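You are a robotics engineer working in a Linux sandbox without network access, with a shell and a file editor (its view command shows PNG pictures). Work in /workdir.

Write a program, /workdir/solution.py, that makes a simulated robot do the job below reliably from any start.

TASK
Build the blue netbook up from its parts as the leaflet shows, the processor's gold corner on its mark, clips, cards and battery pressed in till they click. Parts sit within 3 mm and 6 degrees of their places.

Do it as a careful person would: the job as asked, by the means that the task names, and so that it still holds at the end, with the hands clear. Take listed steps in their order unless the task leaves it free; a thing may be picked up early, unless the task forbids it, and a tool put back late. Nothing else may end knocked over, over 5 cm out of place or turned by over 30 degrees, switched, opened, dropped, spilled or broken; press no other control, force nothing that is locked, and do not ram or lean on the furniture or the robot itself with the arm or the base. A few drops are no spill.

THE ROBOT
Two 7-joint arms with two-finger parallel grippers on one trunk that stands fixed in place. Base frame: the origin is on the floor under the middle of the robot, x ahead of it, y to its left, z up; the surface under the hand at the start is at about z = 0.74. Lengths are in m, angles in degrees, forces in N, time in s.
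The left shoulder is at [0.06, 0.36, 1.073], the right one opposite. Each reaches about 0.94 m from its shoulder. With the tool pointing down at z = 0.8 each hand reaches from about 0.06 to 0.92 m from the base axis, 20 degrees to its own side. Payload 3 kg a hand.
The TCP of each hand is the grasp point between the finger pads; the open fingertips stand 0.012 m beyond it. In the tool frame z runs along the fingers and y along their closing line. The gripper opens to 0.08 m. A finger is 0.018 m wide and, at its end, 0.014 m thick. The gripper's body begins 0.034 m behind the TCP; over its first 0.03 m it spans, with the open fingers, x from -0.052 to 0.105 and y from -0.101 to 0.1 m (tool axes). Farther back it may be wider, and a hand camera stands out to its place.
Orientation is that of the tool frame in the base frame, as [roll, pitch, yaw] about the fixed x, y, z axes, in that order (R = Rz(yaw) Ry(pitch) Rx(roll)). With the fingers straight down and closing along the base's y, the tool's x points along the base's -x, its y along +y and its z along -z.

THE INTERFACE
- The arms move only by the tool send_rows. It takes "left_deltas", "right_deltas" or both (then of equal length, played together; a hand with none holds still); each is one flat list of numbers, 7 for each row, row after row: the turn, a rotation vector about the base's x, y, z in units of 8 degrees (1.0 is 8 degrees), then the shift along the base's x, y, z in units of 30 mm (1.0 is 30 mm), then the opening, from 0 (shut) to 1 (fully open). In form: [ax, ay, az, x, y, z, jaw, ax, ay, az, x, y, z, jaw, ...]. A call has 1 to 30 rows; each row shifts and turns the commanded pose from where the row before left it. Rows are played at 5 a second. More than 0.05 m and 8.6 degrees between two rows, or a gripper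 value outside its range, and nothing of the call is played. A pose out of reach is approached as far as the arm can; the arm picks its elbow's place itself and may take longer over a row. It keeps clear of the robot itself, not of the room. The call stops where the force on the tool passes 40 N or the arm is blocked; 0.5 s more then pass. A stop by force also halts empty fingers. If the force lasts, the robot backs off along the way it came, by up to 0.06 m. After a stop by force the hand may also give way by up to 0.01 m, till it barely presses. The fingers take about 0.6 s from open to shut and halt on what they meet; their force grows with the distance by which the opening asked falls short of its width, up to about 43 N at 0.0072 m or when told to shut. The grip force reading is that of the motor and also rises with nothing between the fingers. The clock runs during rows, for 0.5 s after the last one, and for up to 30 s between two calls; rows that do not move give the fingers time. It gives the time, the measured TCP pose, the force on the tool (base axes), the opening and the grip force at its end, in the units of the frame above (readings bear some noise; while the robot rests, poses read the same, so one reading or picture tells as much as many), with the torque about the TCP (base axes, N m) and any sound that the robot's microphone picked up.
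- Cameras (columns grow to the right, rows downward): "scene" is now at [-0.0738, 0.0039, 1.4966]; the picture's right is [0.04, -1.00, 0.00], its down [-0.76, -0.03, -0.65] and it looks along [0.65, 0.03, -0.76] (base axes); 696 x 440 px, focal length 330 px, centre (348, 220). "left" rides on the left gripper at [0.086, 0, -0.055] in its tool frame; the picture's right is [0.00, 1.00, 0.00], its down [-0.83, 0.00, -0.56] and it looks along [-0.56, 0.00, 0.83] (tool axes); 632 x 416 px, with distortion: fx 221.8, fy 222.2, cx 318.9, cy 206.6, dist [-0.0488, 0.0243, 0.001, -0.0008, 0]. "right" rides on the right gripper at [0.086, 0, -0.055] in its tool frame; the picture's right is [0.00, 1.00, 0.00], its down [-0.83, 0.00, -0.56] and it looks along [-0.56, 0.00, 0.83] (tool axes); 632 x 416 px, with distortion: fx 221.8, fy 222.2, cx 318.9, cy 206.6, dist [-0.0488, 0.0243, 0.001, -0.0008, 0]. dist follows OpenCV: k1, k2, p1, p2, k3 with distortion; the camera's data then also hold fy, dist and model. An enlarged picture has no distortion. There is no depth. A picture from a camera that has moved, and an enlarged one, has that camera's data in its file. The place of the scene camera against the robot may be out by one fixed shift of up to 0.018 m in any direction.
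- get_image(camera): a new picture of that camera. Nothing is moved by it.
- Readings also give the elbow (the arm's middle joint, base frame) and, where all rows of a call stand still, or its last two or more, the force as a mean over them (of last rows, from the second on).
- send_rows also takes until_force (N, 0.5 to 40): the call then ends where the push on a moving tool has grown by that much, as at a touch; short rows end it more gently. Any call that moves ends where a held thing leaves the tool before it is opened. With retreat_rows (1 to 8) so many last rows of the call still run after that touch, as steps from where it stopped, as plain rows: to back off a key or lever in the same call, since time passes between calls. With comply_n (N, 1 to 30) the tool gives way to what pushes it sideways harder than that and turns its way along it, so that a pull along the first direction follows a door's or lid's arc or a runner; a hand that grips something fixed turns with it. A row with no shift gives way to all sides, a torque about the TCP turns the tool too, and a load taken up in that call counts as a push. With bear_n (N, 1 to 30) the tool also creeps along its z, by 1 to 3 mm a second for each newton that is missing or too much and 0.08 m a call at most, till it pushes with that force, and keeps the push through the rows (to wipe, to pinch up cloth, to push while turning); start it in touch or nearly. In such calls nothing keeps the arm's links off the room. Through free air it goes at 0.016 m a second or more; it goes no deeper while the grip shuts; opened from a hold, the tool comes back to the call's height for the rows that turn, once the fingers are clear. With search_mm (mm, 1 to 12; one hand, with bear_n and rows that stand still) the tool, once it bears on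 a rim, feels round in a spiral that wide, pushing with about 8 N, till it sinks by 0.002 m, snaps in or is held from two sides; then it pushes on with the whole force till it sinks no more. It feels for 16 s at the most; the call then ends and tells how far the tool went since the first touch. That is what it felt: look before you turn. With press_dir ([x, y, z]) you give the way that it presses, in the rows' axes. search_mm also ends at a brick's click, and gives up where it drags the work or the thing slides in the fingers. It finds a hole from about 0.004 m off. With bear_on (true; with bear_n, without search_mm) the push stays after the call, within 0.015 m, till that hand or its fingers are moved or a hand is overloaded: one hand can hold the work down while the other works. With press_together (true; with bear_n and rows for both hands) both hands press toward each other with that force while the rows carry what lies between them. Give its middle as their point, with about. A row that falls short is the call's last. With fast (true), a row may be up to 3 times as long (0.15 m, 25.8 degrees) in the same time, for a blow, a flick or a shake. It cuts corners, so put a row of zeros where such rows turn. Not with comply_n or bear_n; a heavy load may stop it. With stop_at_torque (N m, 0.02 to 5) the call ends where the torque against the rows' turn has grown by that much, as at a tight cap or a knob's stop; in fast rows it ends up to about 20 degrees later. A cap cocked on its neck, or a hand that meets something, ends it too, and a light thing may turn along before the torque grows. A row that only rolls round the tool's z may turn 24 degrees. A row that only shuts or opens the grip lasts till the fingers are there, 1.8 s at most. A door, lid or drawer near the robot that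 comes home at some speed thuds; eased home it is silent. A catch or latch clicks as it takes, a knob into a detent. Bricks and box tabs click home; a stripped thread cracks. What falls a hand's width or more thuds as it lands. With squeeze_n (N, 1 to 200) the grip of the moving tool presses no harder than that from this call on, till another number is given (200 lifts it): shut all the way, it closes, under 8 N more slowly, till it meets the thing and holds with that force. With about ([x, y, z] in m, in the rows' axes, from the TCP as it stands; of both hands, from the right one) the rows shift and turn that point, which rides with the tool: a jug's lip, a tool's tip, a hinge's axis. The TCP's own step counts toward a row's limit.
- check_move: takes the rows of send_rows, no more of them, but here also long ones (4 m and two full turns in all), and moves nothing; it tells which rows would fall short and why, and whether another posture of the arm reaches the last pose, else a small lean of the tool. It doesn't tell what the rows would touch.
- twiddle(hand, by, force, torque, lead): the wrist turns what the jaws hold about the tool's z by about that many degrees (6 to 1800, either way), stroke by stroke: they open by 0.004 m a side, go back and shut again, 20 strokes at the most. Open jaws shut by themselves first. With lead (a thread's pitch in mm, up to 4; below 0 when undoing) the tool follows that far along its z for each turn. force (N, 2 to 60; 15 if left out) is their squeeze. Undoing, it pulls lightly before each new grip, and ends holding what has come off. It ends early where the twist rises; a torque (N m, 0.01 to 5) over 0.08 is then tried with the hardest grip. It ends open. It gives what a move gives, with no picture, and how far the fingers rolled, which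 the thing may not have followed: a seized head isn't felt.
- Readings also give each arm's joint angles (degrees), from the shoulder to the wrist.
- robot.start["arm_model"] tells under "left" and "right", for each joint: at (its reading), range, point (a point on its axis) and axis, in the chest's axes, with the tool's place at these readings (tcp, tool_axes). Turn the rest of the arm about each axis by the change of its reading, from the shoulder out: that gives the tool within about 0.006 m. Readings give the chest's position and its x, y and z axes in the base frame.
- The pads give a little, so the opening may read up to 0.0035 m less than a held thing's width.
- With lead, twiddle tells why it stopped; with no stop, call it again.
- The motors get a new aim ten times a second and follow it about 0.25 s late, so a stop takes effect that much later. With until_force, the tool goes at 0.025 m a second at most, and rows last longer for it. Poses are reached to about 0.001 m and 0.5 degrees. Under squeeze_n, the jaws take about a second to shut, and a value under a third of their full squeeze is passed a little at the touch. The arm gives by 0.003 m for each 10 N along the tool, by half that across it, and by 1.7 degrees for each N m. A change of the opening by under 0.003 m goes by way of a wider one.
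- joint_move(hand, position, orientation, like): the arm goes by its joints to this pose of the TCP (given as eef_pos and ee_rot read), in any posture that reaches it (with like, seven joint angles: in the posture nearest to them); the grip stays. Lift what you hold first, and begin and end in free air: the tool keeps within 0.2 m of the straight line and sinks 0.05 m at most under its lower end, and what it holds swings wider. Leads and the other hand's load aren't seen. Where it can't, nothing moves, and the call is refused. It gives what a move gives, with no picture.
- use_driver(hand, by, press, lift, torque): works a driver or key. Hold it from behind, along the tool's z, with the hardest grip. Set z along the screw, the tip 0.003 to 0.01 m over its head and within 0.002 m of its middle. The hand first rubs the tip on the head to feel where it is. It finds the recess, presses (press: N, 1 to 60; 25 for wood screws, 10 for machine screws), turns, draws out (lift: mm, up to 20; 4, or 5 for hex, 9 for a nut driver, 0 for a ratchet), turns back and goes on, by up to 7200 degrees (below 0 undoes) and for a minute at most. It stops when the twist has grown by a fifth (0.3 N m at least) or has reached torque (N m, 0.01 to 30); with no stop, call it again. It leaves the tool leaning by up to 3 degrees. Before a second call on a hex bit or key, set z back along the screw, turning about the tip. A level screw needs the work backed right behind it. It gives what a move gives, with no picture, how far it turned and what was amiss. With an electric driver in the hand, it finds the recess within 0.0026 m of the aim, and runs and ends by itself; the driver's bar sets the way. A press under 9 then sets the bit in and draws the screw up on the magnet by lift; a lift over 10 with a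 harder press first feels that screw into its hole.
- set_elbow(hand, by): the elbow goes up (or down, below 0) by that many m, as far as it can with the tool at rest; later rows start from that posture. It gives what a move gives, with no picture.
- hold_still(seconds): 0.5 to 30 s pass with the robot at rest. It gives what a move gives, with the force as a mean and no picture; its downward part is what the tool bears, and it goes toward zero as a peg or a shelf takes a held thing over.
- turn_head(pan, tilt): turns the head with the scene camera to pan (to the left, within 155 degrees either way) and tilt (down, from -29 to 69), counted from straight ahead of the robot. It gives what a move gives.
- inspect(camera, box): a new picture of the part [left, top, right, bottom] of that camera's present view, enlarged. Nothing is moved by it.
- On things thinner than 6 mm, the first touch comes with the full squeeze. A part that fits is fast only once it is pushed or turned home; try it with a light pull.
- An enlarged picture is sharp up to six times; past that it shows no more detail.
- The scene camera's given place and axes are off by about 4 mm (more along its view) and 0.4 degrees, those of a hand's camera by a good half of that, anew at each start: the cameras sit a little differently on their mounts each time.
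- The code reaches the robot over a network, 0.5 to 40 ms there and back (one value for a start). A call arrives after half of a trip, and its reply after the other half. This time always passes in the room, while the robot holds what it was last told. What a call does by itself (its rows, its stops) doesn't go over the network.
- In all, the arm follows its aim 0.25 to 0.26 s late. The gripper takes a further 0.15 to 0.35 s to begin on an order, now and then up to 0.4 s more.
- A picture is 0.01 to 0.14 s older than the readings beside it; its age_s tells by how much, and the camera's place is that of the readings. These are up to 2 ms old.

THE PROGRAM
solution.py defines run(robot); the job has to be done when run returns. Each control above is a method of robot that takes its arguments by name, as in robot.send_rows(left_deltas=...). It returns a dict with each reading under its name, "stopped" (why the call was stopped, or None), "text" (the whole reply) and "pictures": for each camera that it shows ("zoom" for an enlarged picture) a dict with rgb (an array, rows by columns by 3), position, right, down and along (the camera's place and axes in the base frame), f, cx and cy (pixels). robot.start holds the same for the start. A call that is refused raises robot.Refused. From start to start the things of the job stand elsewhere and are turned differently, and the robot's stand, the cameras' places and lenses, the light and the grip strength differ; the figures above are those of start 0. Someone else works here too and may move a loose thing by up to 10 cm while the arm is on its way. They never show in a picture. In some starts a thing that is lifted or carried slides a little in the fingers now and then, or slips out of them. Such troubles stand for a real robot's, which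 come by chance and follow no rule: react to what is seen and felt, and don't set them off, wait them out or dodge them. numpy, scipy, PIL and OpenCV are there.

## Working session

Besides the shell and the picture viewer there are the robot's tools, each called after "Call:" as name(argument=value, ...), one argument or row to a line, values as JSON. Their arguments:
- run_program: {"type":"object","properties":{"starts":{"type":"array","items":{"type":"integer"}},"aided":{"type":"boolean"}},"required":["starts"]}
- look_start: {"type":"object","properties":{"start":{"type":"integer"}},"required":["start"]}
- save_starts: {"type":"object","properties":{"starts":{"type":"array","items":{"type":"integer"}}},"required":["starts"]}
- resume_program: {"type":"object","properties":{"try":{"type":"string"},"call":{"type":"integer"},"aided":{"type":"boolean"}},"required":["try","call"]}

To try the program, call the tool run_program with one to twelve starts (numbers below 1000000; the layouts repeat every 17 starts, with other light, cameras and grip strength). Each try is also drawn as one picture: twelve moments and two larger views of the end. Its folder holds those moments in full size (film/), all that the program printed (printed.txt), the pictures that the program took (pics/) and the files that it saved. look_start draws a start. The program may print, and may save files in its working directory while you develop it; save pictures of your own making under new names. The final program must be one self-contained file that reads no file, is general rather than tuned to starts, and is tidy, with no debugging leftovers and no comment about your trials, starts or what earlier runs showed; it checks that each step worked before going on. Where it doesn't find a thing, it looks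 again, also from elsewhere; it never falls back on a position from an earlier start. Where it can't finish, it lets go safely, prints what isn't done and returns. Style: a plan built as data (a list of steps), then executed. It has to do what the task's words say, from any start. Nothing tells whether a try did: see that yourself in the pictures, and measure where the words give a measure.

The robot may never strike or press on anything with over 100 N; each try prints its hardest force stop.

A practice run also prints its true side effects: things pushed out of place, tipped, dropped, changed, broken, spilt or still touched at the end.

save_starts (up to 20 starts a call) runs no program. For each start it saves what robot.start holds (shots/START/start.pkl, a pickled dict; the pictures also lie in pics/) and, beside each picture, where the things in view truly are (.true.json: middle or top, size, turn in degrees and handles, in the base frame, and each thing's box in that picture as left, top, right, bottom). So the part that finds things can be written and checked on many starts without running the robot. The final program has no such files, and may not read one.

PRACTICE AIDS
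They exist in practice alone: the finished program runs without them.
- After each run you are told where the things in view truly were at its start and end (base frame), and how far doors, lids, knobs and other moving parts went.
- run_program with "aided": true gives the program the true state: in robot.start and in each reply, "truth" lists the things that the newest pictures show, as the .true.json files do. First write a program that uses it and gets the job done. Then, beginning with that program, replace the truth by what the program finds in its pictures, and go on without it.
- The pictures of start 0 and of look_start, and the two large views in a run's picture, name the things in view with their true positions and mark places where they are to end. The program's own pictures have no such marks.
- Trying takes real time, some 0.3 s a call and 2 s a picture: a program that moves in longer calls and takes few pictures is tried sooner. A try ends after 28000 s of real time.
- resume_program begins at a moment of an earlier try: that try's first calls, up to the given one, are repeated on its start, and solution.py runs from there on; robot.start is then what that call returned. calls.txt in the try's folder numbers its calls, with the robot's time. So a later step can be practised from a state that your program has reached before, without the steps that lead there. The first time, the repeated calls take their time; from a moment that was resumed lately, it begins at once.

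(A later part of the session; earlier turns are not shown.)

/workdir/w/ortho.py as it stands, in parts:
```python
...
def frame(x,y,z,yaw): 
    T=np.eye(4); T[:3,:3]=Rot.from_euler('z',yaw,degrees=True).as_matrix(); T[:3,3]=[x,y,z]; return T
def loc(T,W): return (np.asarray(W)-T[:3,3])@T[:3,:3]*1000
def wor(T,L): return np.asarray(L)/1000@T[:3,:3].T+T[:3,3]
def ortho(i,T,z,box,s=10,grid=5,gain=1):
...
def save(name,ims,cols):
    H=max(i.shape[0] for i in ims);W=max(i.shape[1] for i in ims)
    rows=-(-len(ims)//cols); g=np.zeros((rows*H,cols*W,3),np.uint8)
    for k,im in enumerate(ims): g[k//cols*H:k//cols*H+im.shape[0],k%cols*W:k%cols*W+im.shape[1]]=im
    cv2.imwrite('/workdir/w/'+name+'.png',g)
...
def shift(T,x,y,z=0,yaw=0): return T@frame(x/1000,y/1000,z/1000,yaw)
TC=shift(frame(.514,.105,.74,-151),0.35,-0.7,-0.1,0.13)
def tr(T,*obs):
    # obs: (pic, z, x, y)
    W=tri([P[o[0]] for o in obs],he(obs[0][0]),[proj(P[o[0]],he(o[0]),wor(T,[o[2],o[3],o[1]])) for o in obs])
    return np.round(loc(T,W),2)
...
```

View /workdir/w/a.png

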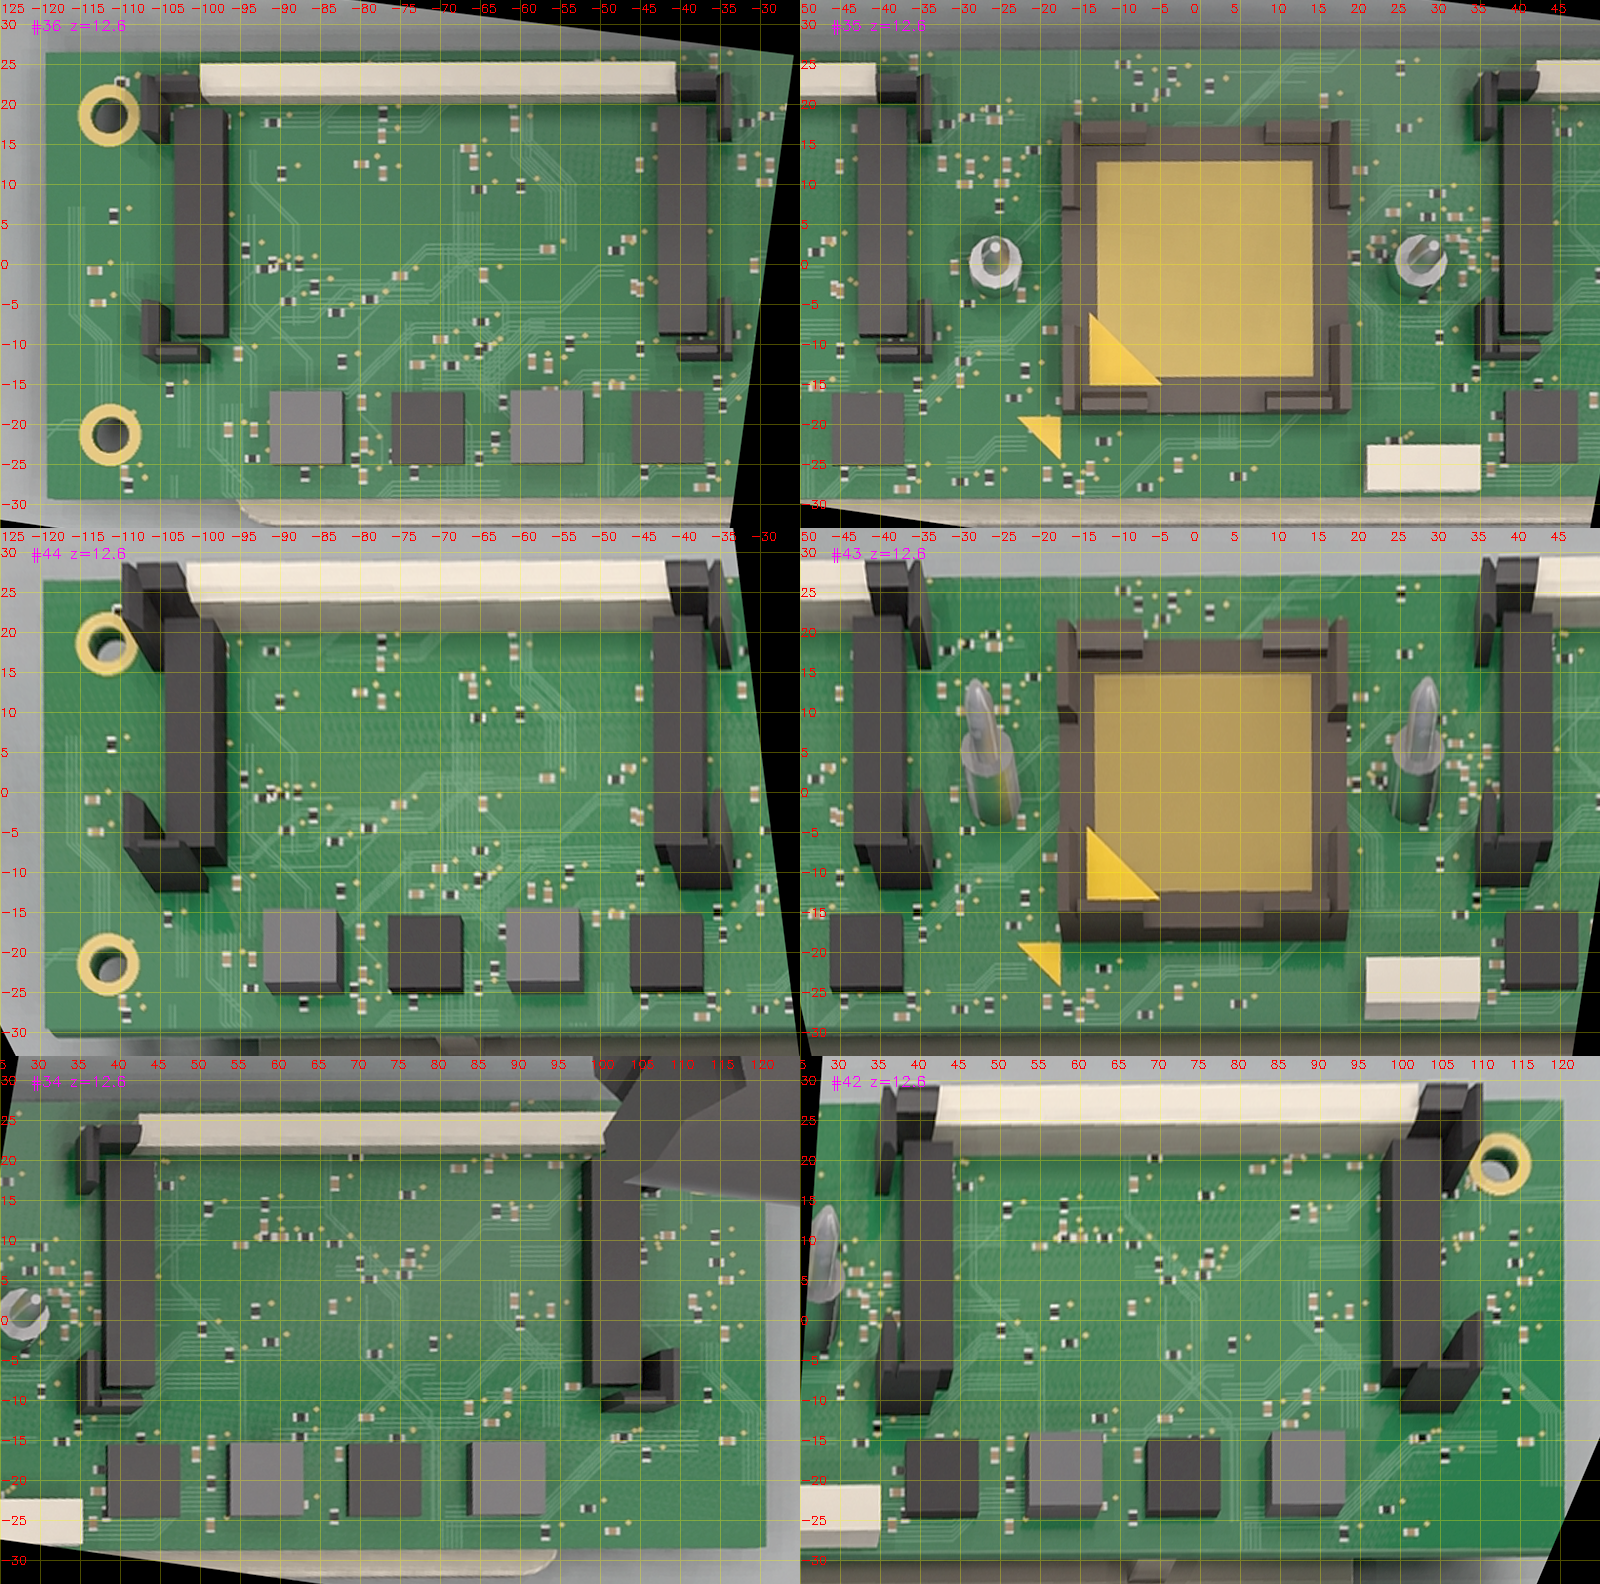

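View /workdir/w/b.png

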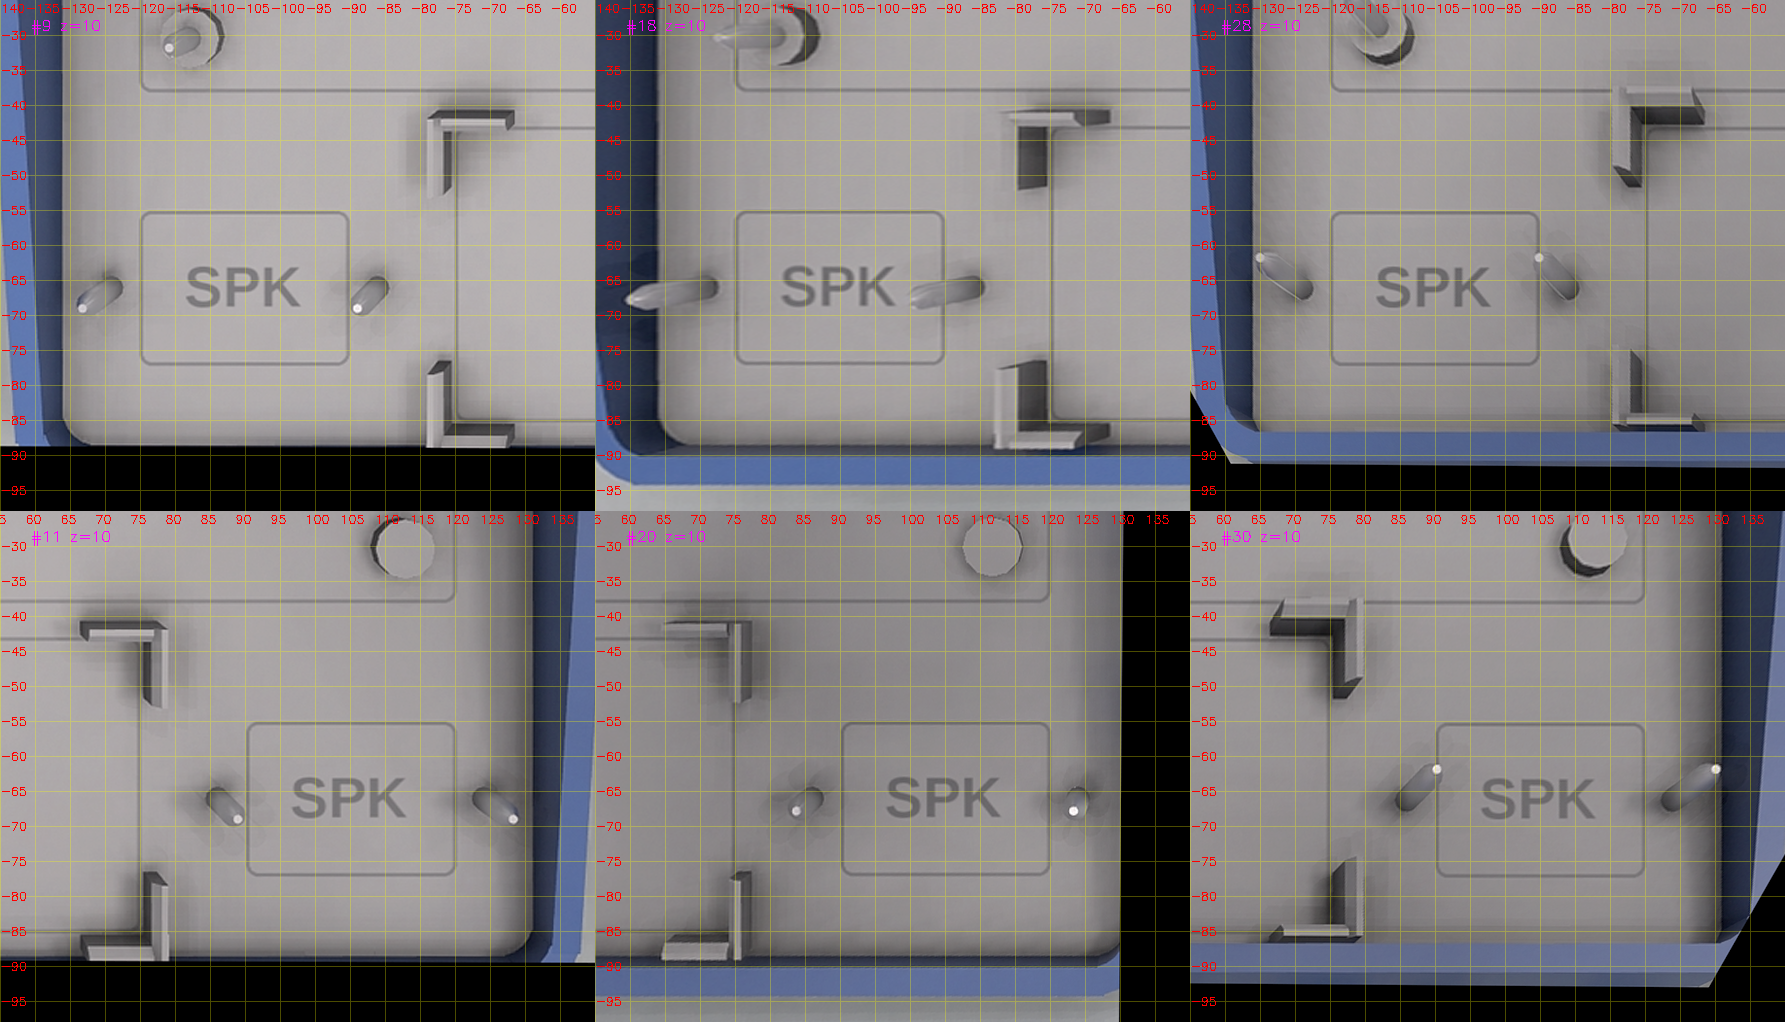

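```bash
cd /workdir/w; python3 -c "
from ortho import *
T=TC
print('spk pin',tr(T,(9,10,-128.2,-69),(18,10,-135,-67.7),(28,10,-130,-61.8)),tr(T,(11,10,128.2,-69),(20,10,123.3,-67.8),(30,10,130.1,-61.9)),tr(T,(11,10,88.9,-69),(20,10,83.7,-67.8),(30,10,90.2,-61.9)))
print('batt guide',tr(T,(11,10,79,-41.8),(20,10,76,-41),(30,10,79.7,-37.6)))
print('boss',tr(T,(11,10,112.8,-30.4),(20,10,111.8,-30),(30,10,113,-28.8)))
TB0=frame(.73,.097,.74,-92)
TB=shift(TB0,0.35,-1.0,11.0,0.25)
def t(*o): return np.round(loc(TB,wor(TB0,tr(TB0,*o))),2)
z=12.6
print('hole',t((36,z,-111.4,18.6),(44,z,-111.7,18.6)),t((36,z,-111.3,-21.3),(44,z,-111.5,-21.4)))
print('corner',t((34,z,120.8,-28.3),(42,z,120.2,-28.6)),t((36,z,-119.3,26.5),(44,z,-119.6,26.5)))
print('rail FL',t((36,z,-103.3,-8.6),(44,z,-104.4,-6.7)),'rail BR',t((35,z,-36.7,19.8),(43,z,-37.2,22)),t((35,z,38.2,19.8),(43,z,38.1,22.3)))
print('guide top',t((36,z,-107.4,23.7),(44,z,-109.7,28.8)))
print('conn top',t((36,z,-100,25.1),(44,z,-101.7,28.7)),t((35,z,-40.5,25.2),(43,z,-41.3,28.9)))
print('gold',t((35,z,14.1,12.9),(43,z,13.9,14.9)),t((35,z,-12.9,12.8),(43,z,-13.2,14.8)),t((35,z,14.1,-14),(43,z,13.9,-12.1)))
print('tri',t((35,z,-13.8,-15),(43,z,-14.1,-13.3)),t((35,z,-4.7,-15),(43,z,-5,-13.3)),t((35,z,-17.4,-19.2),(43,z,-17.4,-18.9)),t((35,z,-22.8,-19.2),(43,z,-22.8,-18.9)))
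print('sock guide',t((35,z,18.7,18),(43,z,18.5,21.7)),t((35,z,8.2,18),(43,z,7.8,21.7)))
print('post',t((35,z,-25.6,0.2),(43,z,-26.6,5.4)),t((35,z,27.6,0.4),(43,z,27.2,5.7)),'tip',t((35,z,-25.6,2.3),(43,z,-28,13.5)),t((35,z,29.3,2.4),(43,z,28.4,13.9)))
print('white',t((35,z,20.9,-22.6),(43,z,20.7,-20.6)),t((35,z,35,-28.2),(43,z,35,-26.2)))
print('chips',t((36,z,-91.3,-15.8),(44,z,-92.1,-14.5)),t((36,z,-76.1,-16),(44,z,-76.5,-15.3)),t((36,z,-61.2,-15.7),(44,z,-61.8,-14.5)),t((36,z,-46,-15.8),(44,z,-46.3,-15.3)),t((34,z,38.5,-15.4),(42,z,38.2,-14.7)),t((34,z,84.2,-15.2),(42,z,84,-13.8)))
F=frame(.636,.297,.74,-97);H=frame(.507,.366,.74,6)
BT=frame(.765,.32,.74,-85)
save('a',[ortho(49,F,10,(-35,35,-35,35),9,5,1.8),ortho(55,F,10,(-35,35,-35,35),9,5,1.8),ortho(48,frame(.671,.388,.74,138),10,(-35,35,-35,35),9,5,1.8)],3)
save('b',[ortho(i,BT,11,(-95,95,-45,45),7,5,1.8) for i in (50,56)],1)
save('c',[ortho(i,H,12,(-72,72,-62,62),6,5,1.0) for i in (59,64,69)],2)
"
```

```text
spk pin [-124.17  -66.05   17.81] [124.03 -66.12  17.77] [ 85.97 -66.12  17.77]
batt guide [ 77.51 -40.64  14.48]
boss [112.   -29.99  11.59]
hole [-111.77   20.03    1.66] [-111.87  -19.84    1.55]
corner [120.24 -27.76   1.33] [-119.64   27.96    1.65]
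rail FL [-103.     -7.72    3.8 ] rail BR [-36.83  20.11   3.89] [37.2  19.67  4.19]
guide top [-105.76   23.09    6.8 ]
conn top [-99.07  25.01   5.33] [-40.43  24.9    5.34]
gold [13.44 13.12  3.72] [-13.28  13.15   3.71] [ 13.31 -13.53   3.76]
tri [-14.29 -14.35   3.54] [ -5.3  -14.4    3.55] [-17.81 -18.18   1.93] [-23.2  -18.16   1.93]
sock guide [17.75 17.55  5.38] [ 7.38 17.58  5.41]
post [-25.87  -0.24   7.13] [25.89 -0.32  7.26] tip [-25.89   0.07  13.  ] [26.   -0.15 13.31]
white [ 19.96 -22.11   3.93] [ 33.95 -27.7    3.94]
chips [-91.36 -14.77   3.16] [-76.38 -14.87   2.45] [-61.46 -14.76   3.04] [-46.42 -14.75   2.22] [ 37.7  -14.76   2.48] [ 82.8  -14.92   3.28]
```

View /workdir/w/a.png

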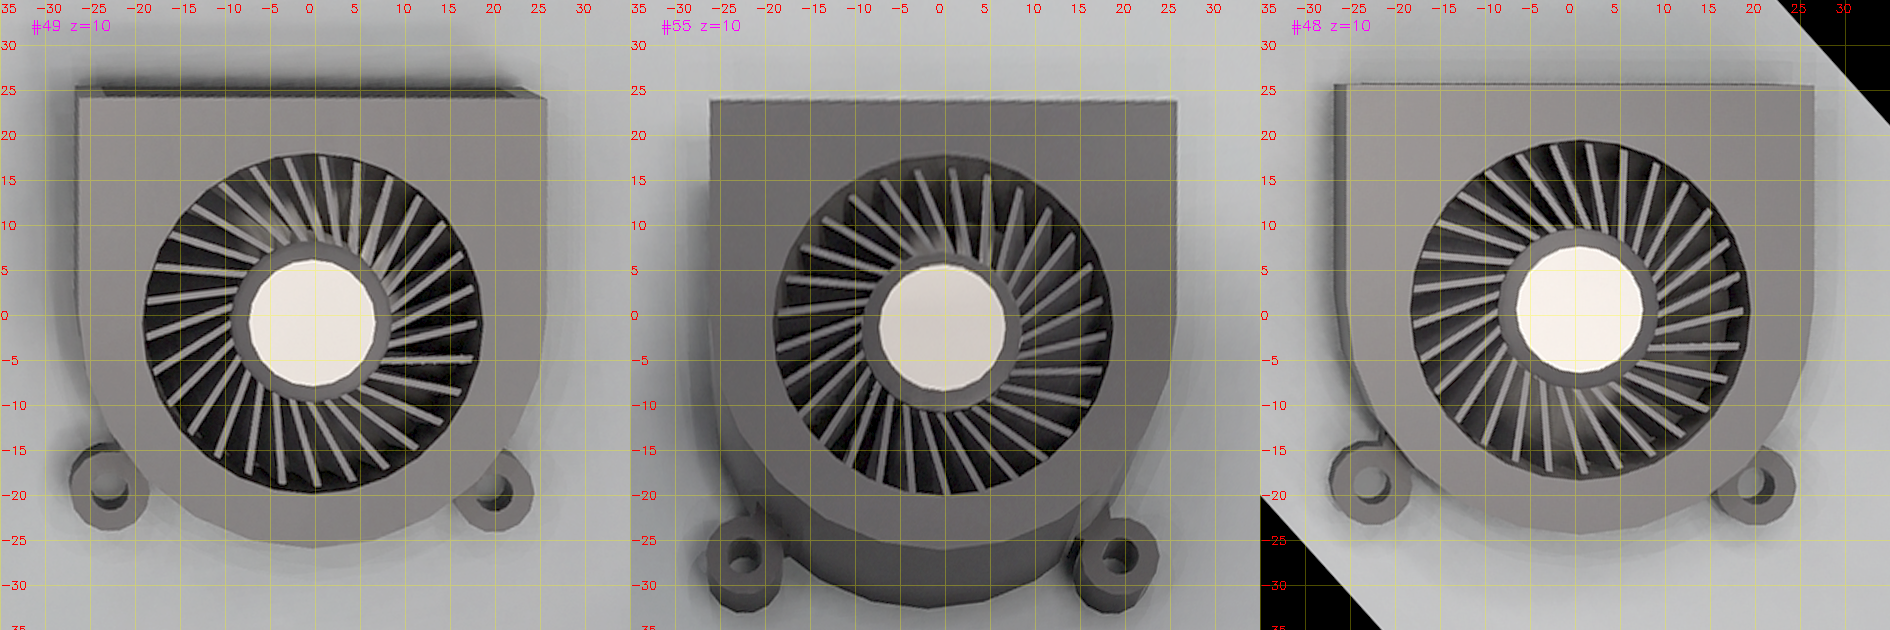

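View /workdir/w/b.png

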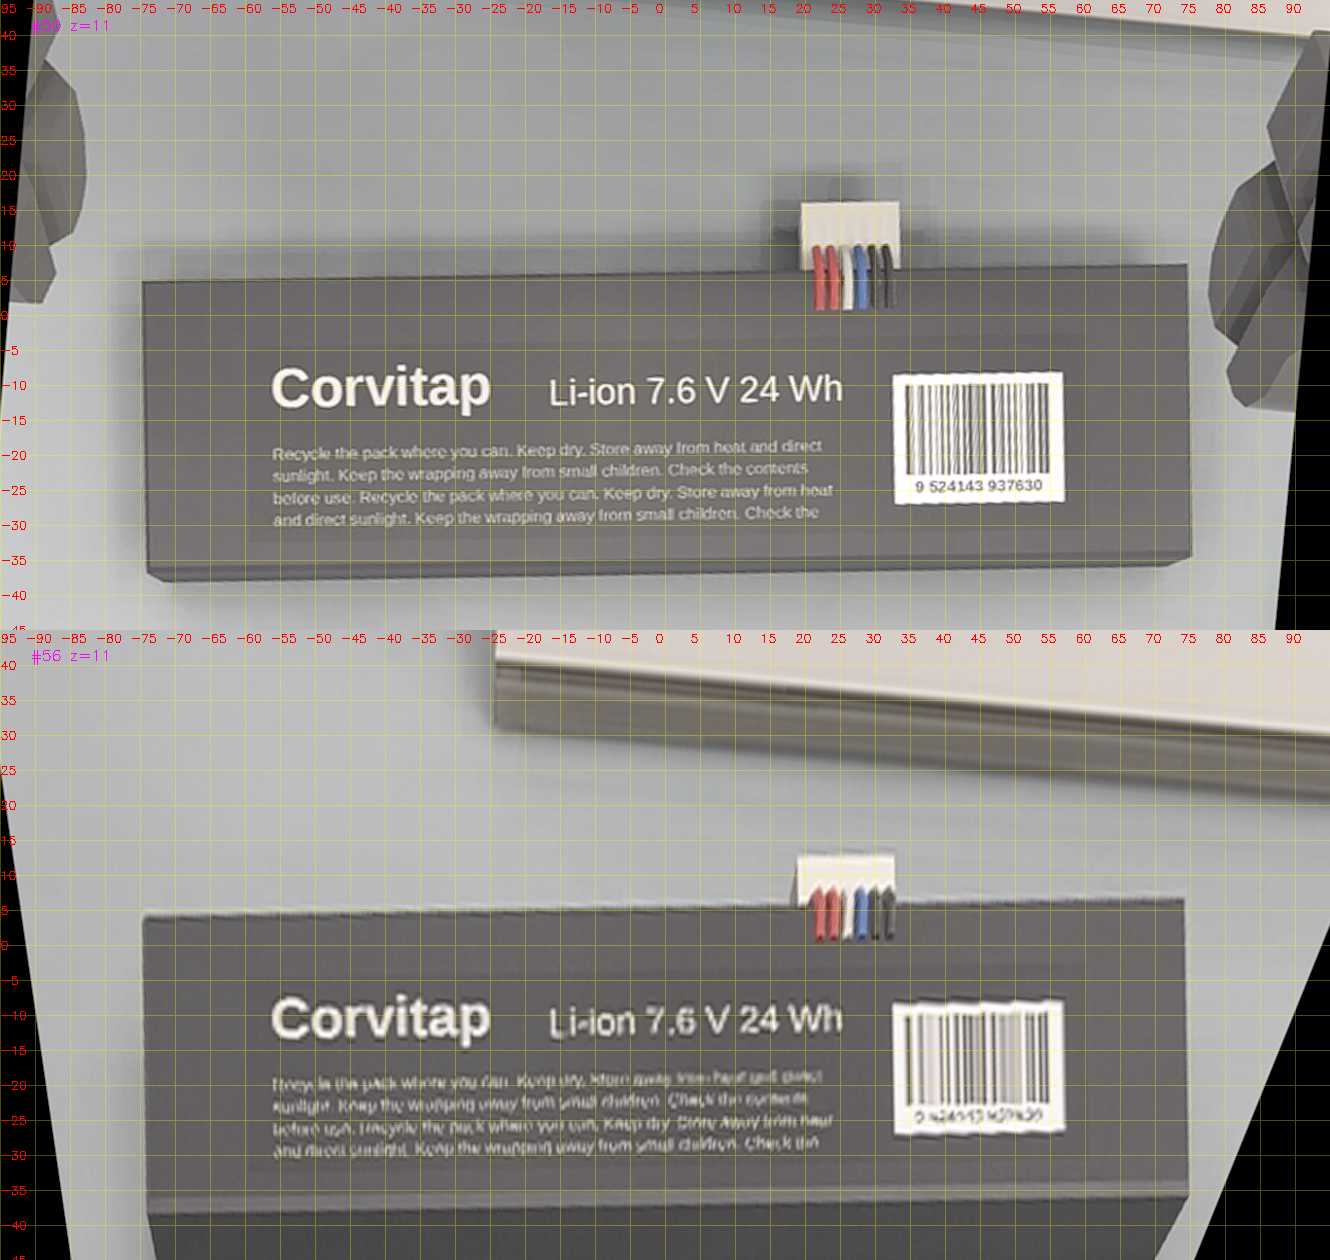

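View /workdir/w/c.png

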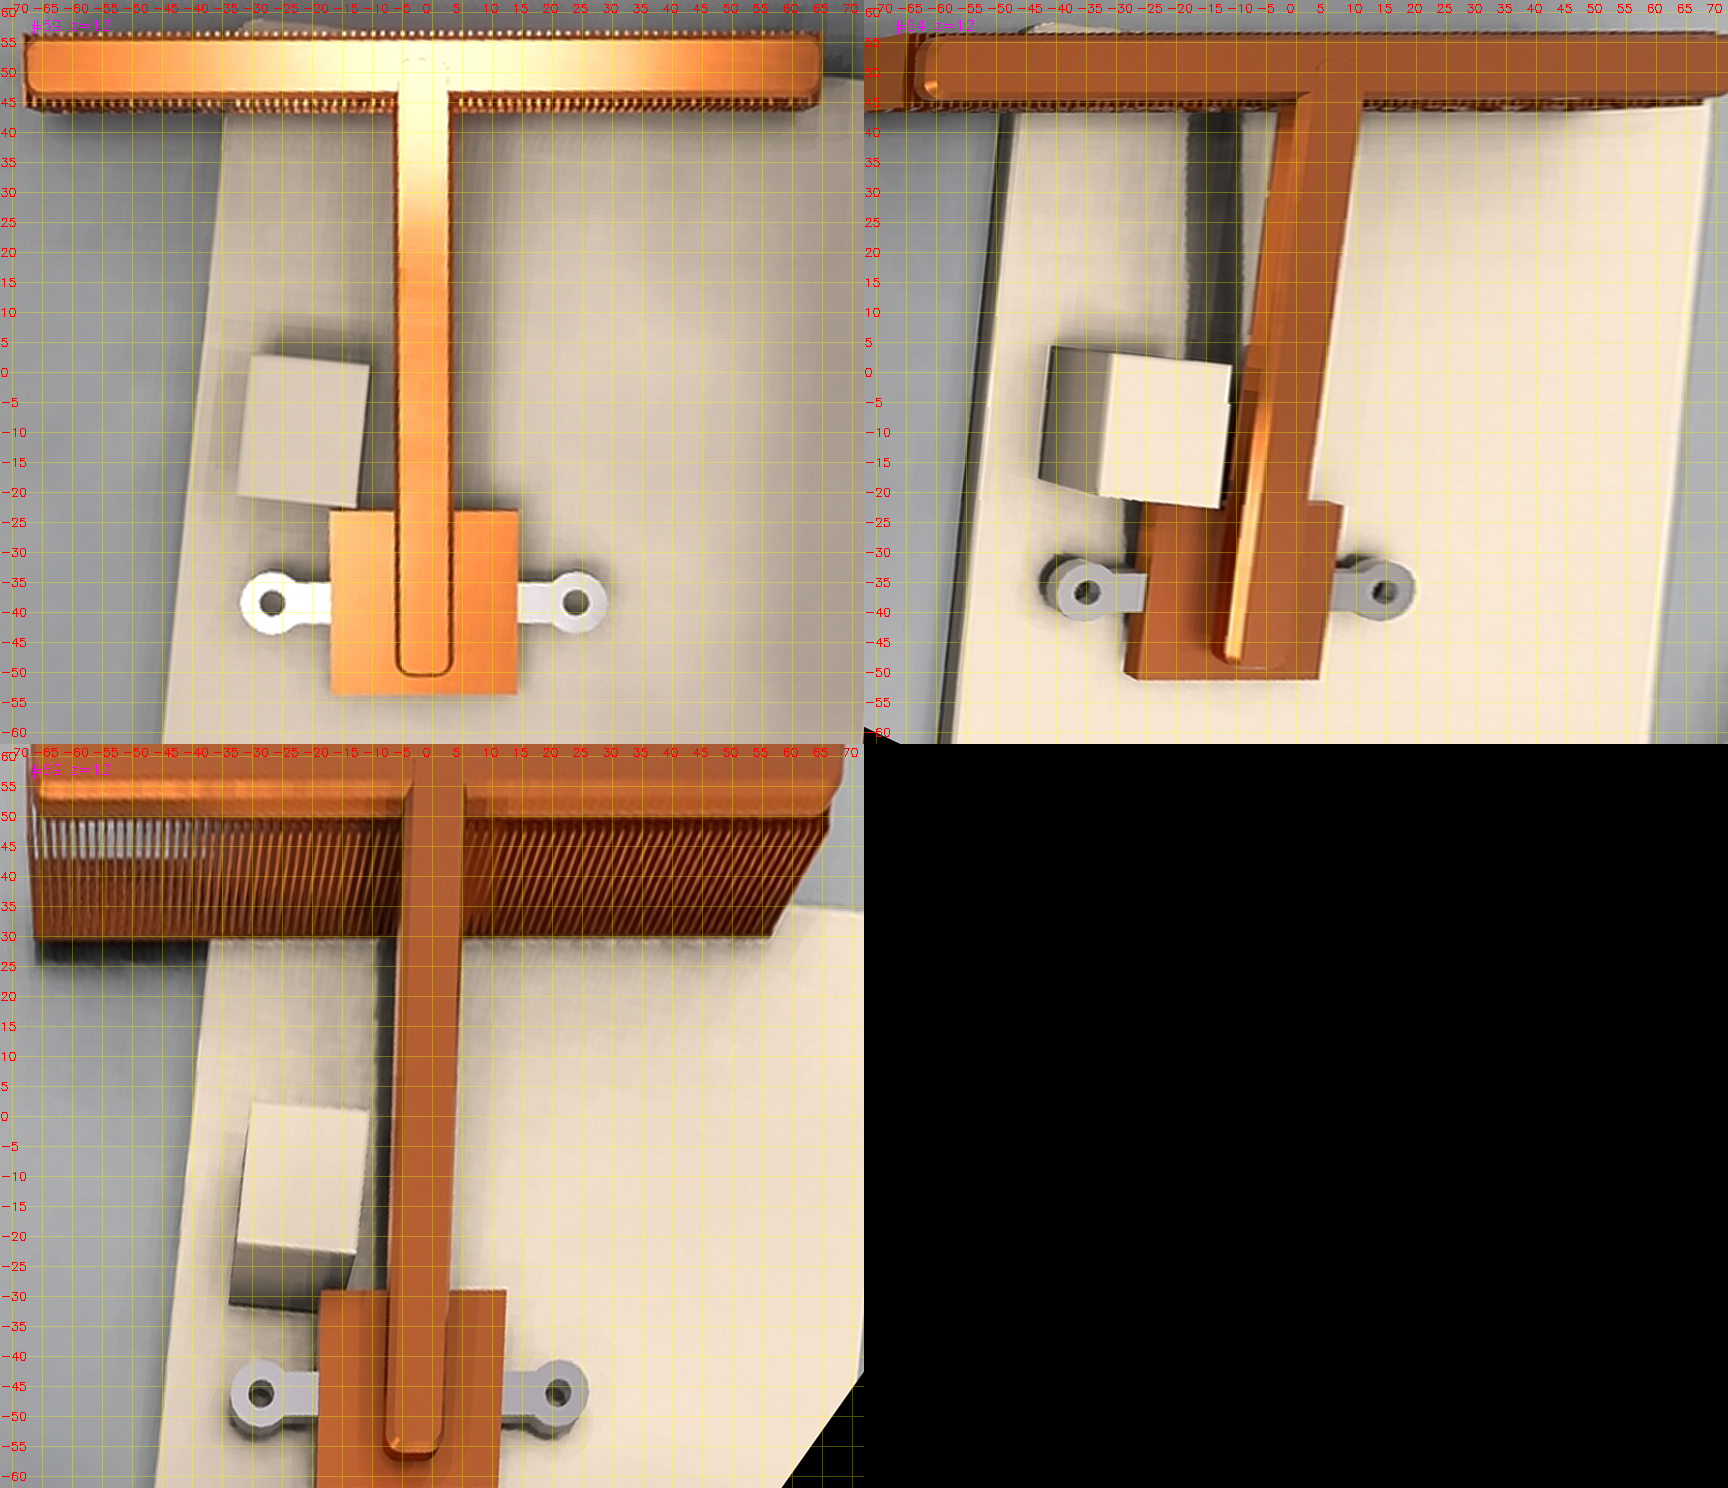

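```bash
cd /workdir/w; python3 -c "
from ortho import *
F=frame(.636,.297,.74,-97);H=frame(.507,.366,.74,6);BT=frame(.765,.32,.74,-85)
print('ear',tr(F,(49,10,-22.8,-19.1),(55,10,-22.4,-26.7)),tr(F,(49,10,20,-19.2),(55,10,19.6,-26.7)),'hub',tr(F,(49,10,-0.3,-0.8),(55,10,-0.3,-1.3)),'corner',tr(F,(49,10,-26.3,24.1),(55,10,-26.2,24)),tr(F,(49,10,25.7,24.1),(55,10,25.8,23.9)))
z=12
pts=dict(e1=tr(H,(59,z,-26.6,-38.4),(64,z,-34.8,-36.6),(69,z,-28.5,-46.2)),e2=tr(H,(59,z,24,-38.3),(64,z,14.9,-36.5),(69,z,21.1,-46.1)),
p1=tr(H,(59,z,-17,-23.1),(64,z,-23.5,-22),(69,z,-18.6,-29.1)),p2=tr(H,(59,z,14.3,-23),(64,z,8,-22),(69,z,12.4,-29)),p3=tr(H,(59,z,14.2,-53.6),(64,z,3.9,-51.1)),
pe=tr(H,(59,z,-1.3,-50.3),(64,z,-5,-48.8),(69,z,-3,-56)),tj=tr(H,(59,z,3,46.7),(64,z,11,46.5),(69,z,5.5,55)),fb=tr(H,(59,z,-67.3,43.7),(69,z,-66.3,29.5)),blk=tr(H,(59,z,-10.5,1),(64,z,-10.8,1),(69,z,-10.3,1)))
for k,v in pts.items(): print(k,v)
print('plug',tr(BT,(50,11,19.5,16),(56,11,19,12.9)),tr(BT,(50,11,33.5,16.2),(56,11,32.9,13.1)),'c',tr(BT,(50,11,-74.5,4.7),(56,11,-74.4,4.2)),tr(BT,(50,11,74.7,7.1),(56,11,74.3,6.6)),tr(BT,(50,11,75.3,-34.4),(56,11,75,-36)),'bar',tr(BT,(50,11,32.7,-8.7),(56,11,32.6,-8.5)),tr(BT,(50,11,57.1,-26.4),(56,11,57.2,-26.3)))
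save('a',[ortho(i,TC,10,(-72,72,15,95),8,5,1.3) for i in (7,26)],1)
def f(x,y,yaw=-113): return frame(x,y,.74,yaw)
R=f(.5,-.106);S=f(.554,-.126);W=f(.518,-.209);C=f(.609,-.142);U=f(.563,-.248);K=f(.586,-.195);SP=f(.72,-.181,168);CL=f(.739,-.138,15)
save('b',[ortho(i,R,13,(-38,38,-20,20),12,5,1.3) for i in (79,88)]+[ortho(i,S,13,(-38,38,-20,20),12,5,1.3) for i in (80,89)]+[ortho(i,W,13,(-38,38,-20,20),12,5,1.3) for i in (81,90)],2)
save('c',[ortho(i,C,13,(-26,26,-20,20),12,5,1.0) for i in (76,85,95)]+[ortho(i,U,13,(-26,26,-20,20),12,5,1.0) for i in (77,86,96)]+[ortho(i,SP,10,(-26,26,-20,20),12,5,1.4) for i in (103,108)]+[ortho(78,K,15,(-26,26,-20,20),12,5,1.0)]+[ortho(i,CL,6,(-26,26,-20,20),12,5,1.0) for i in (104,109)]+[ortho(87,K,15,(-26,26,-20,20),12,5,1.0)],3)
"
```

```text
ear [-22.35 -21.59   2.83] [ 21.98 -21.67   2.91] hub [-0.22 -0.91  9.58] corner [-26.25  24.09   9.91] [25.81 24.07  9.84]
e1 [-27.27 -39.63   5.77]
e2 [ 24.87 -39.52   5.82]
p1 [-17.33 -23.67   7.37]
p2 [ 14.76 -23.6    7.6 ]
p3 [ 14.73 -55.43   4.95]
pe [ -0.91 -51.23   8.19]
tj [ 2.97 45.54 17.03]
fb [-68.58  45.12   3.26]
blk [-10.44   1.    11.89]
plug [19.8  16.75  9.13] [33.92 16.95  9.13] c [-74.54   4.8   10.71] [74.7   7.22 10.71] [ 75.85 -34.25   9.93] bar [32.6  -8.72 11.12] [ 57.11 -26.42  11.06]
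```

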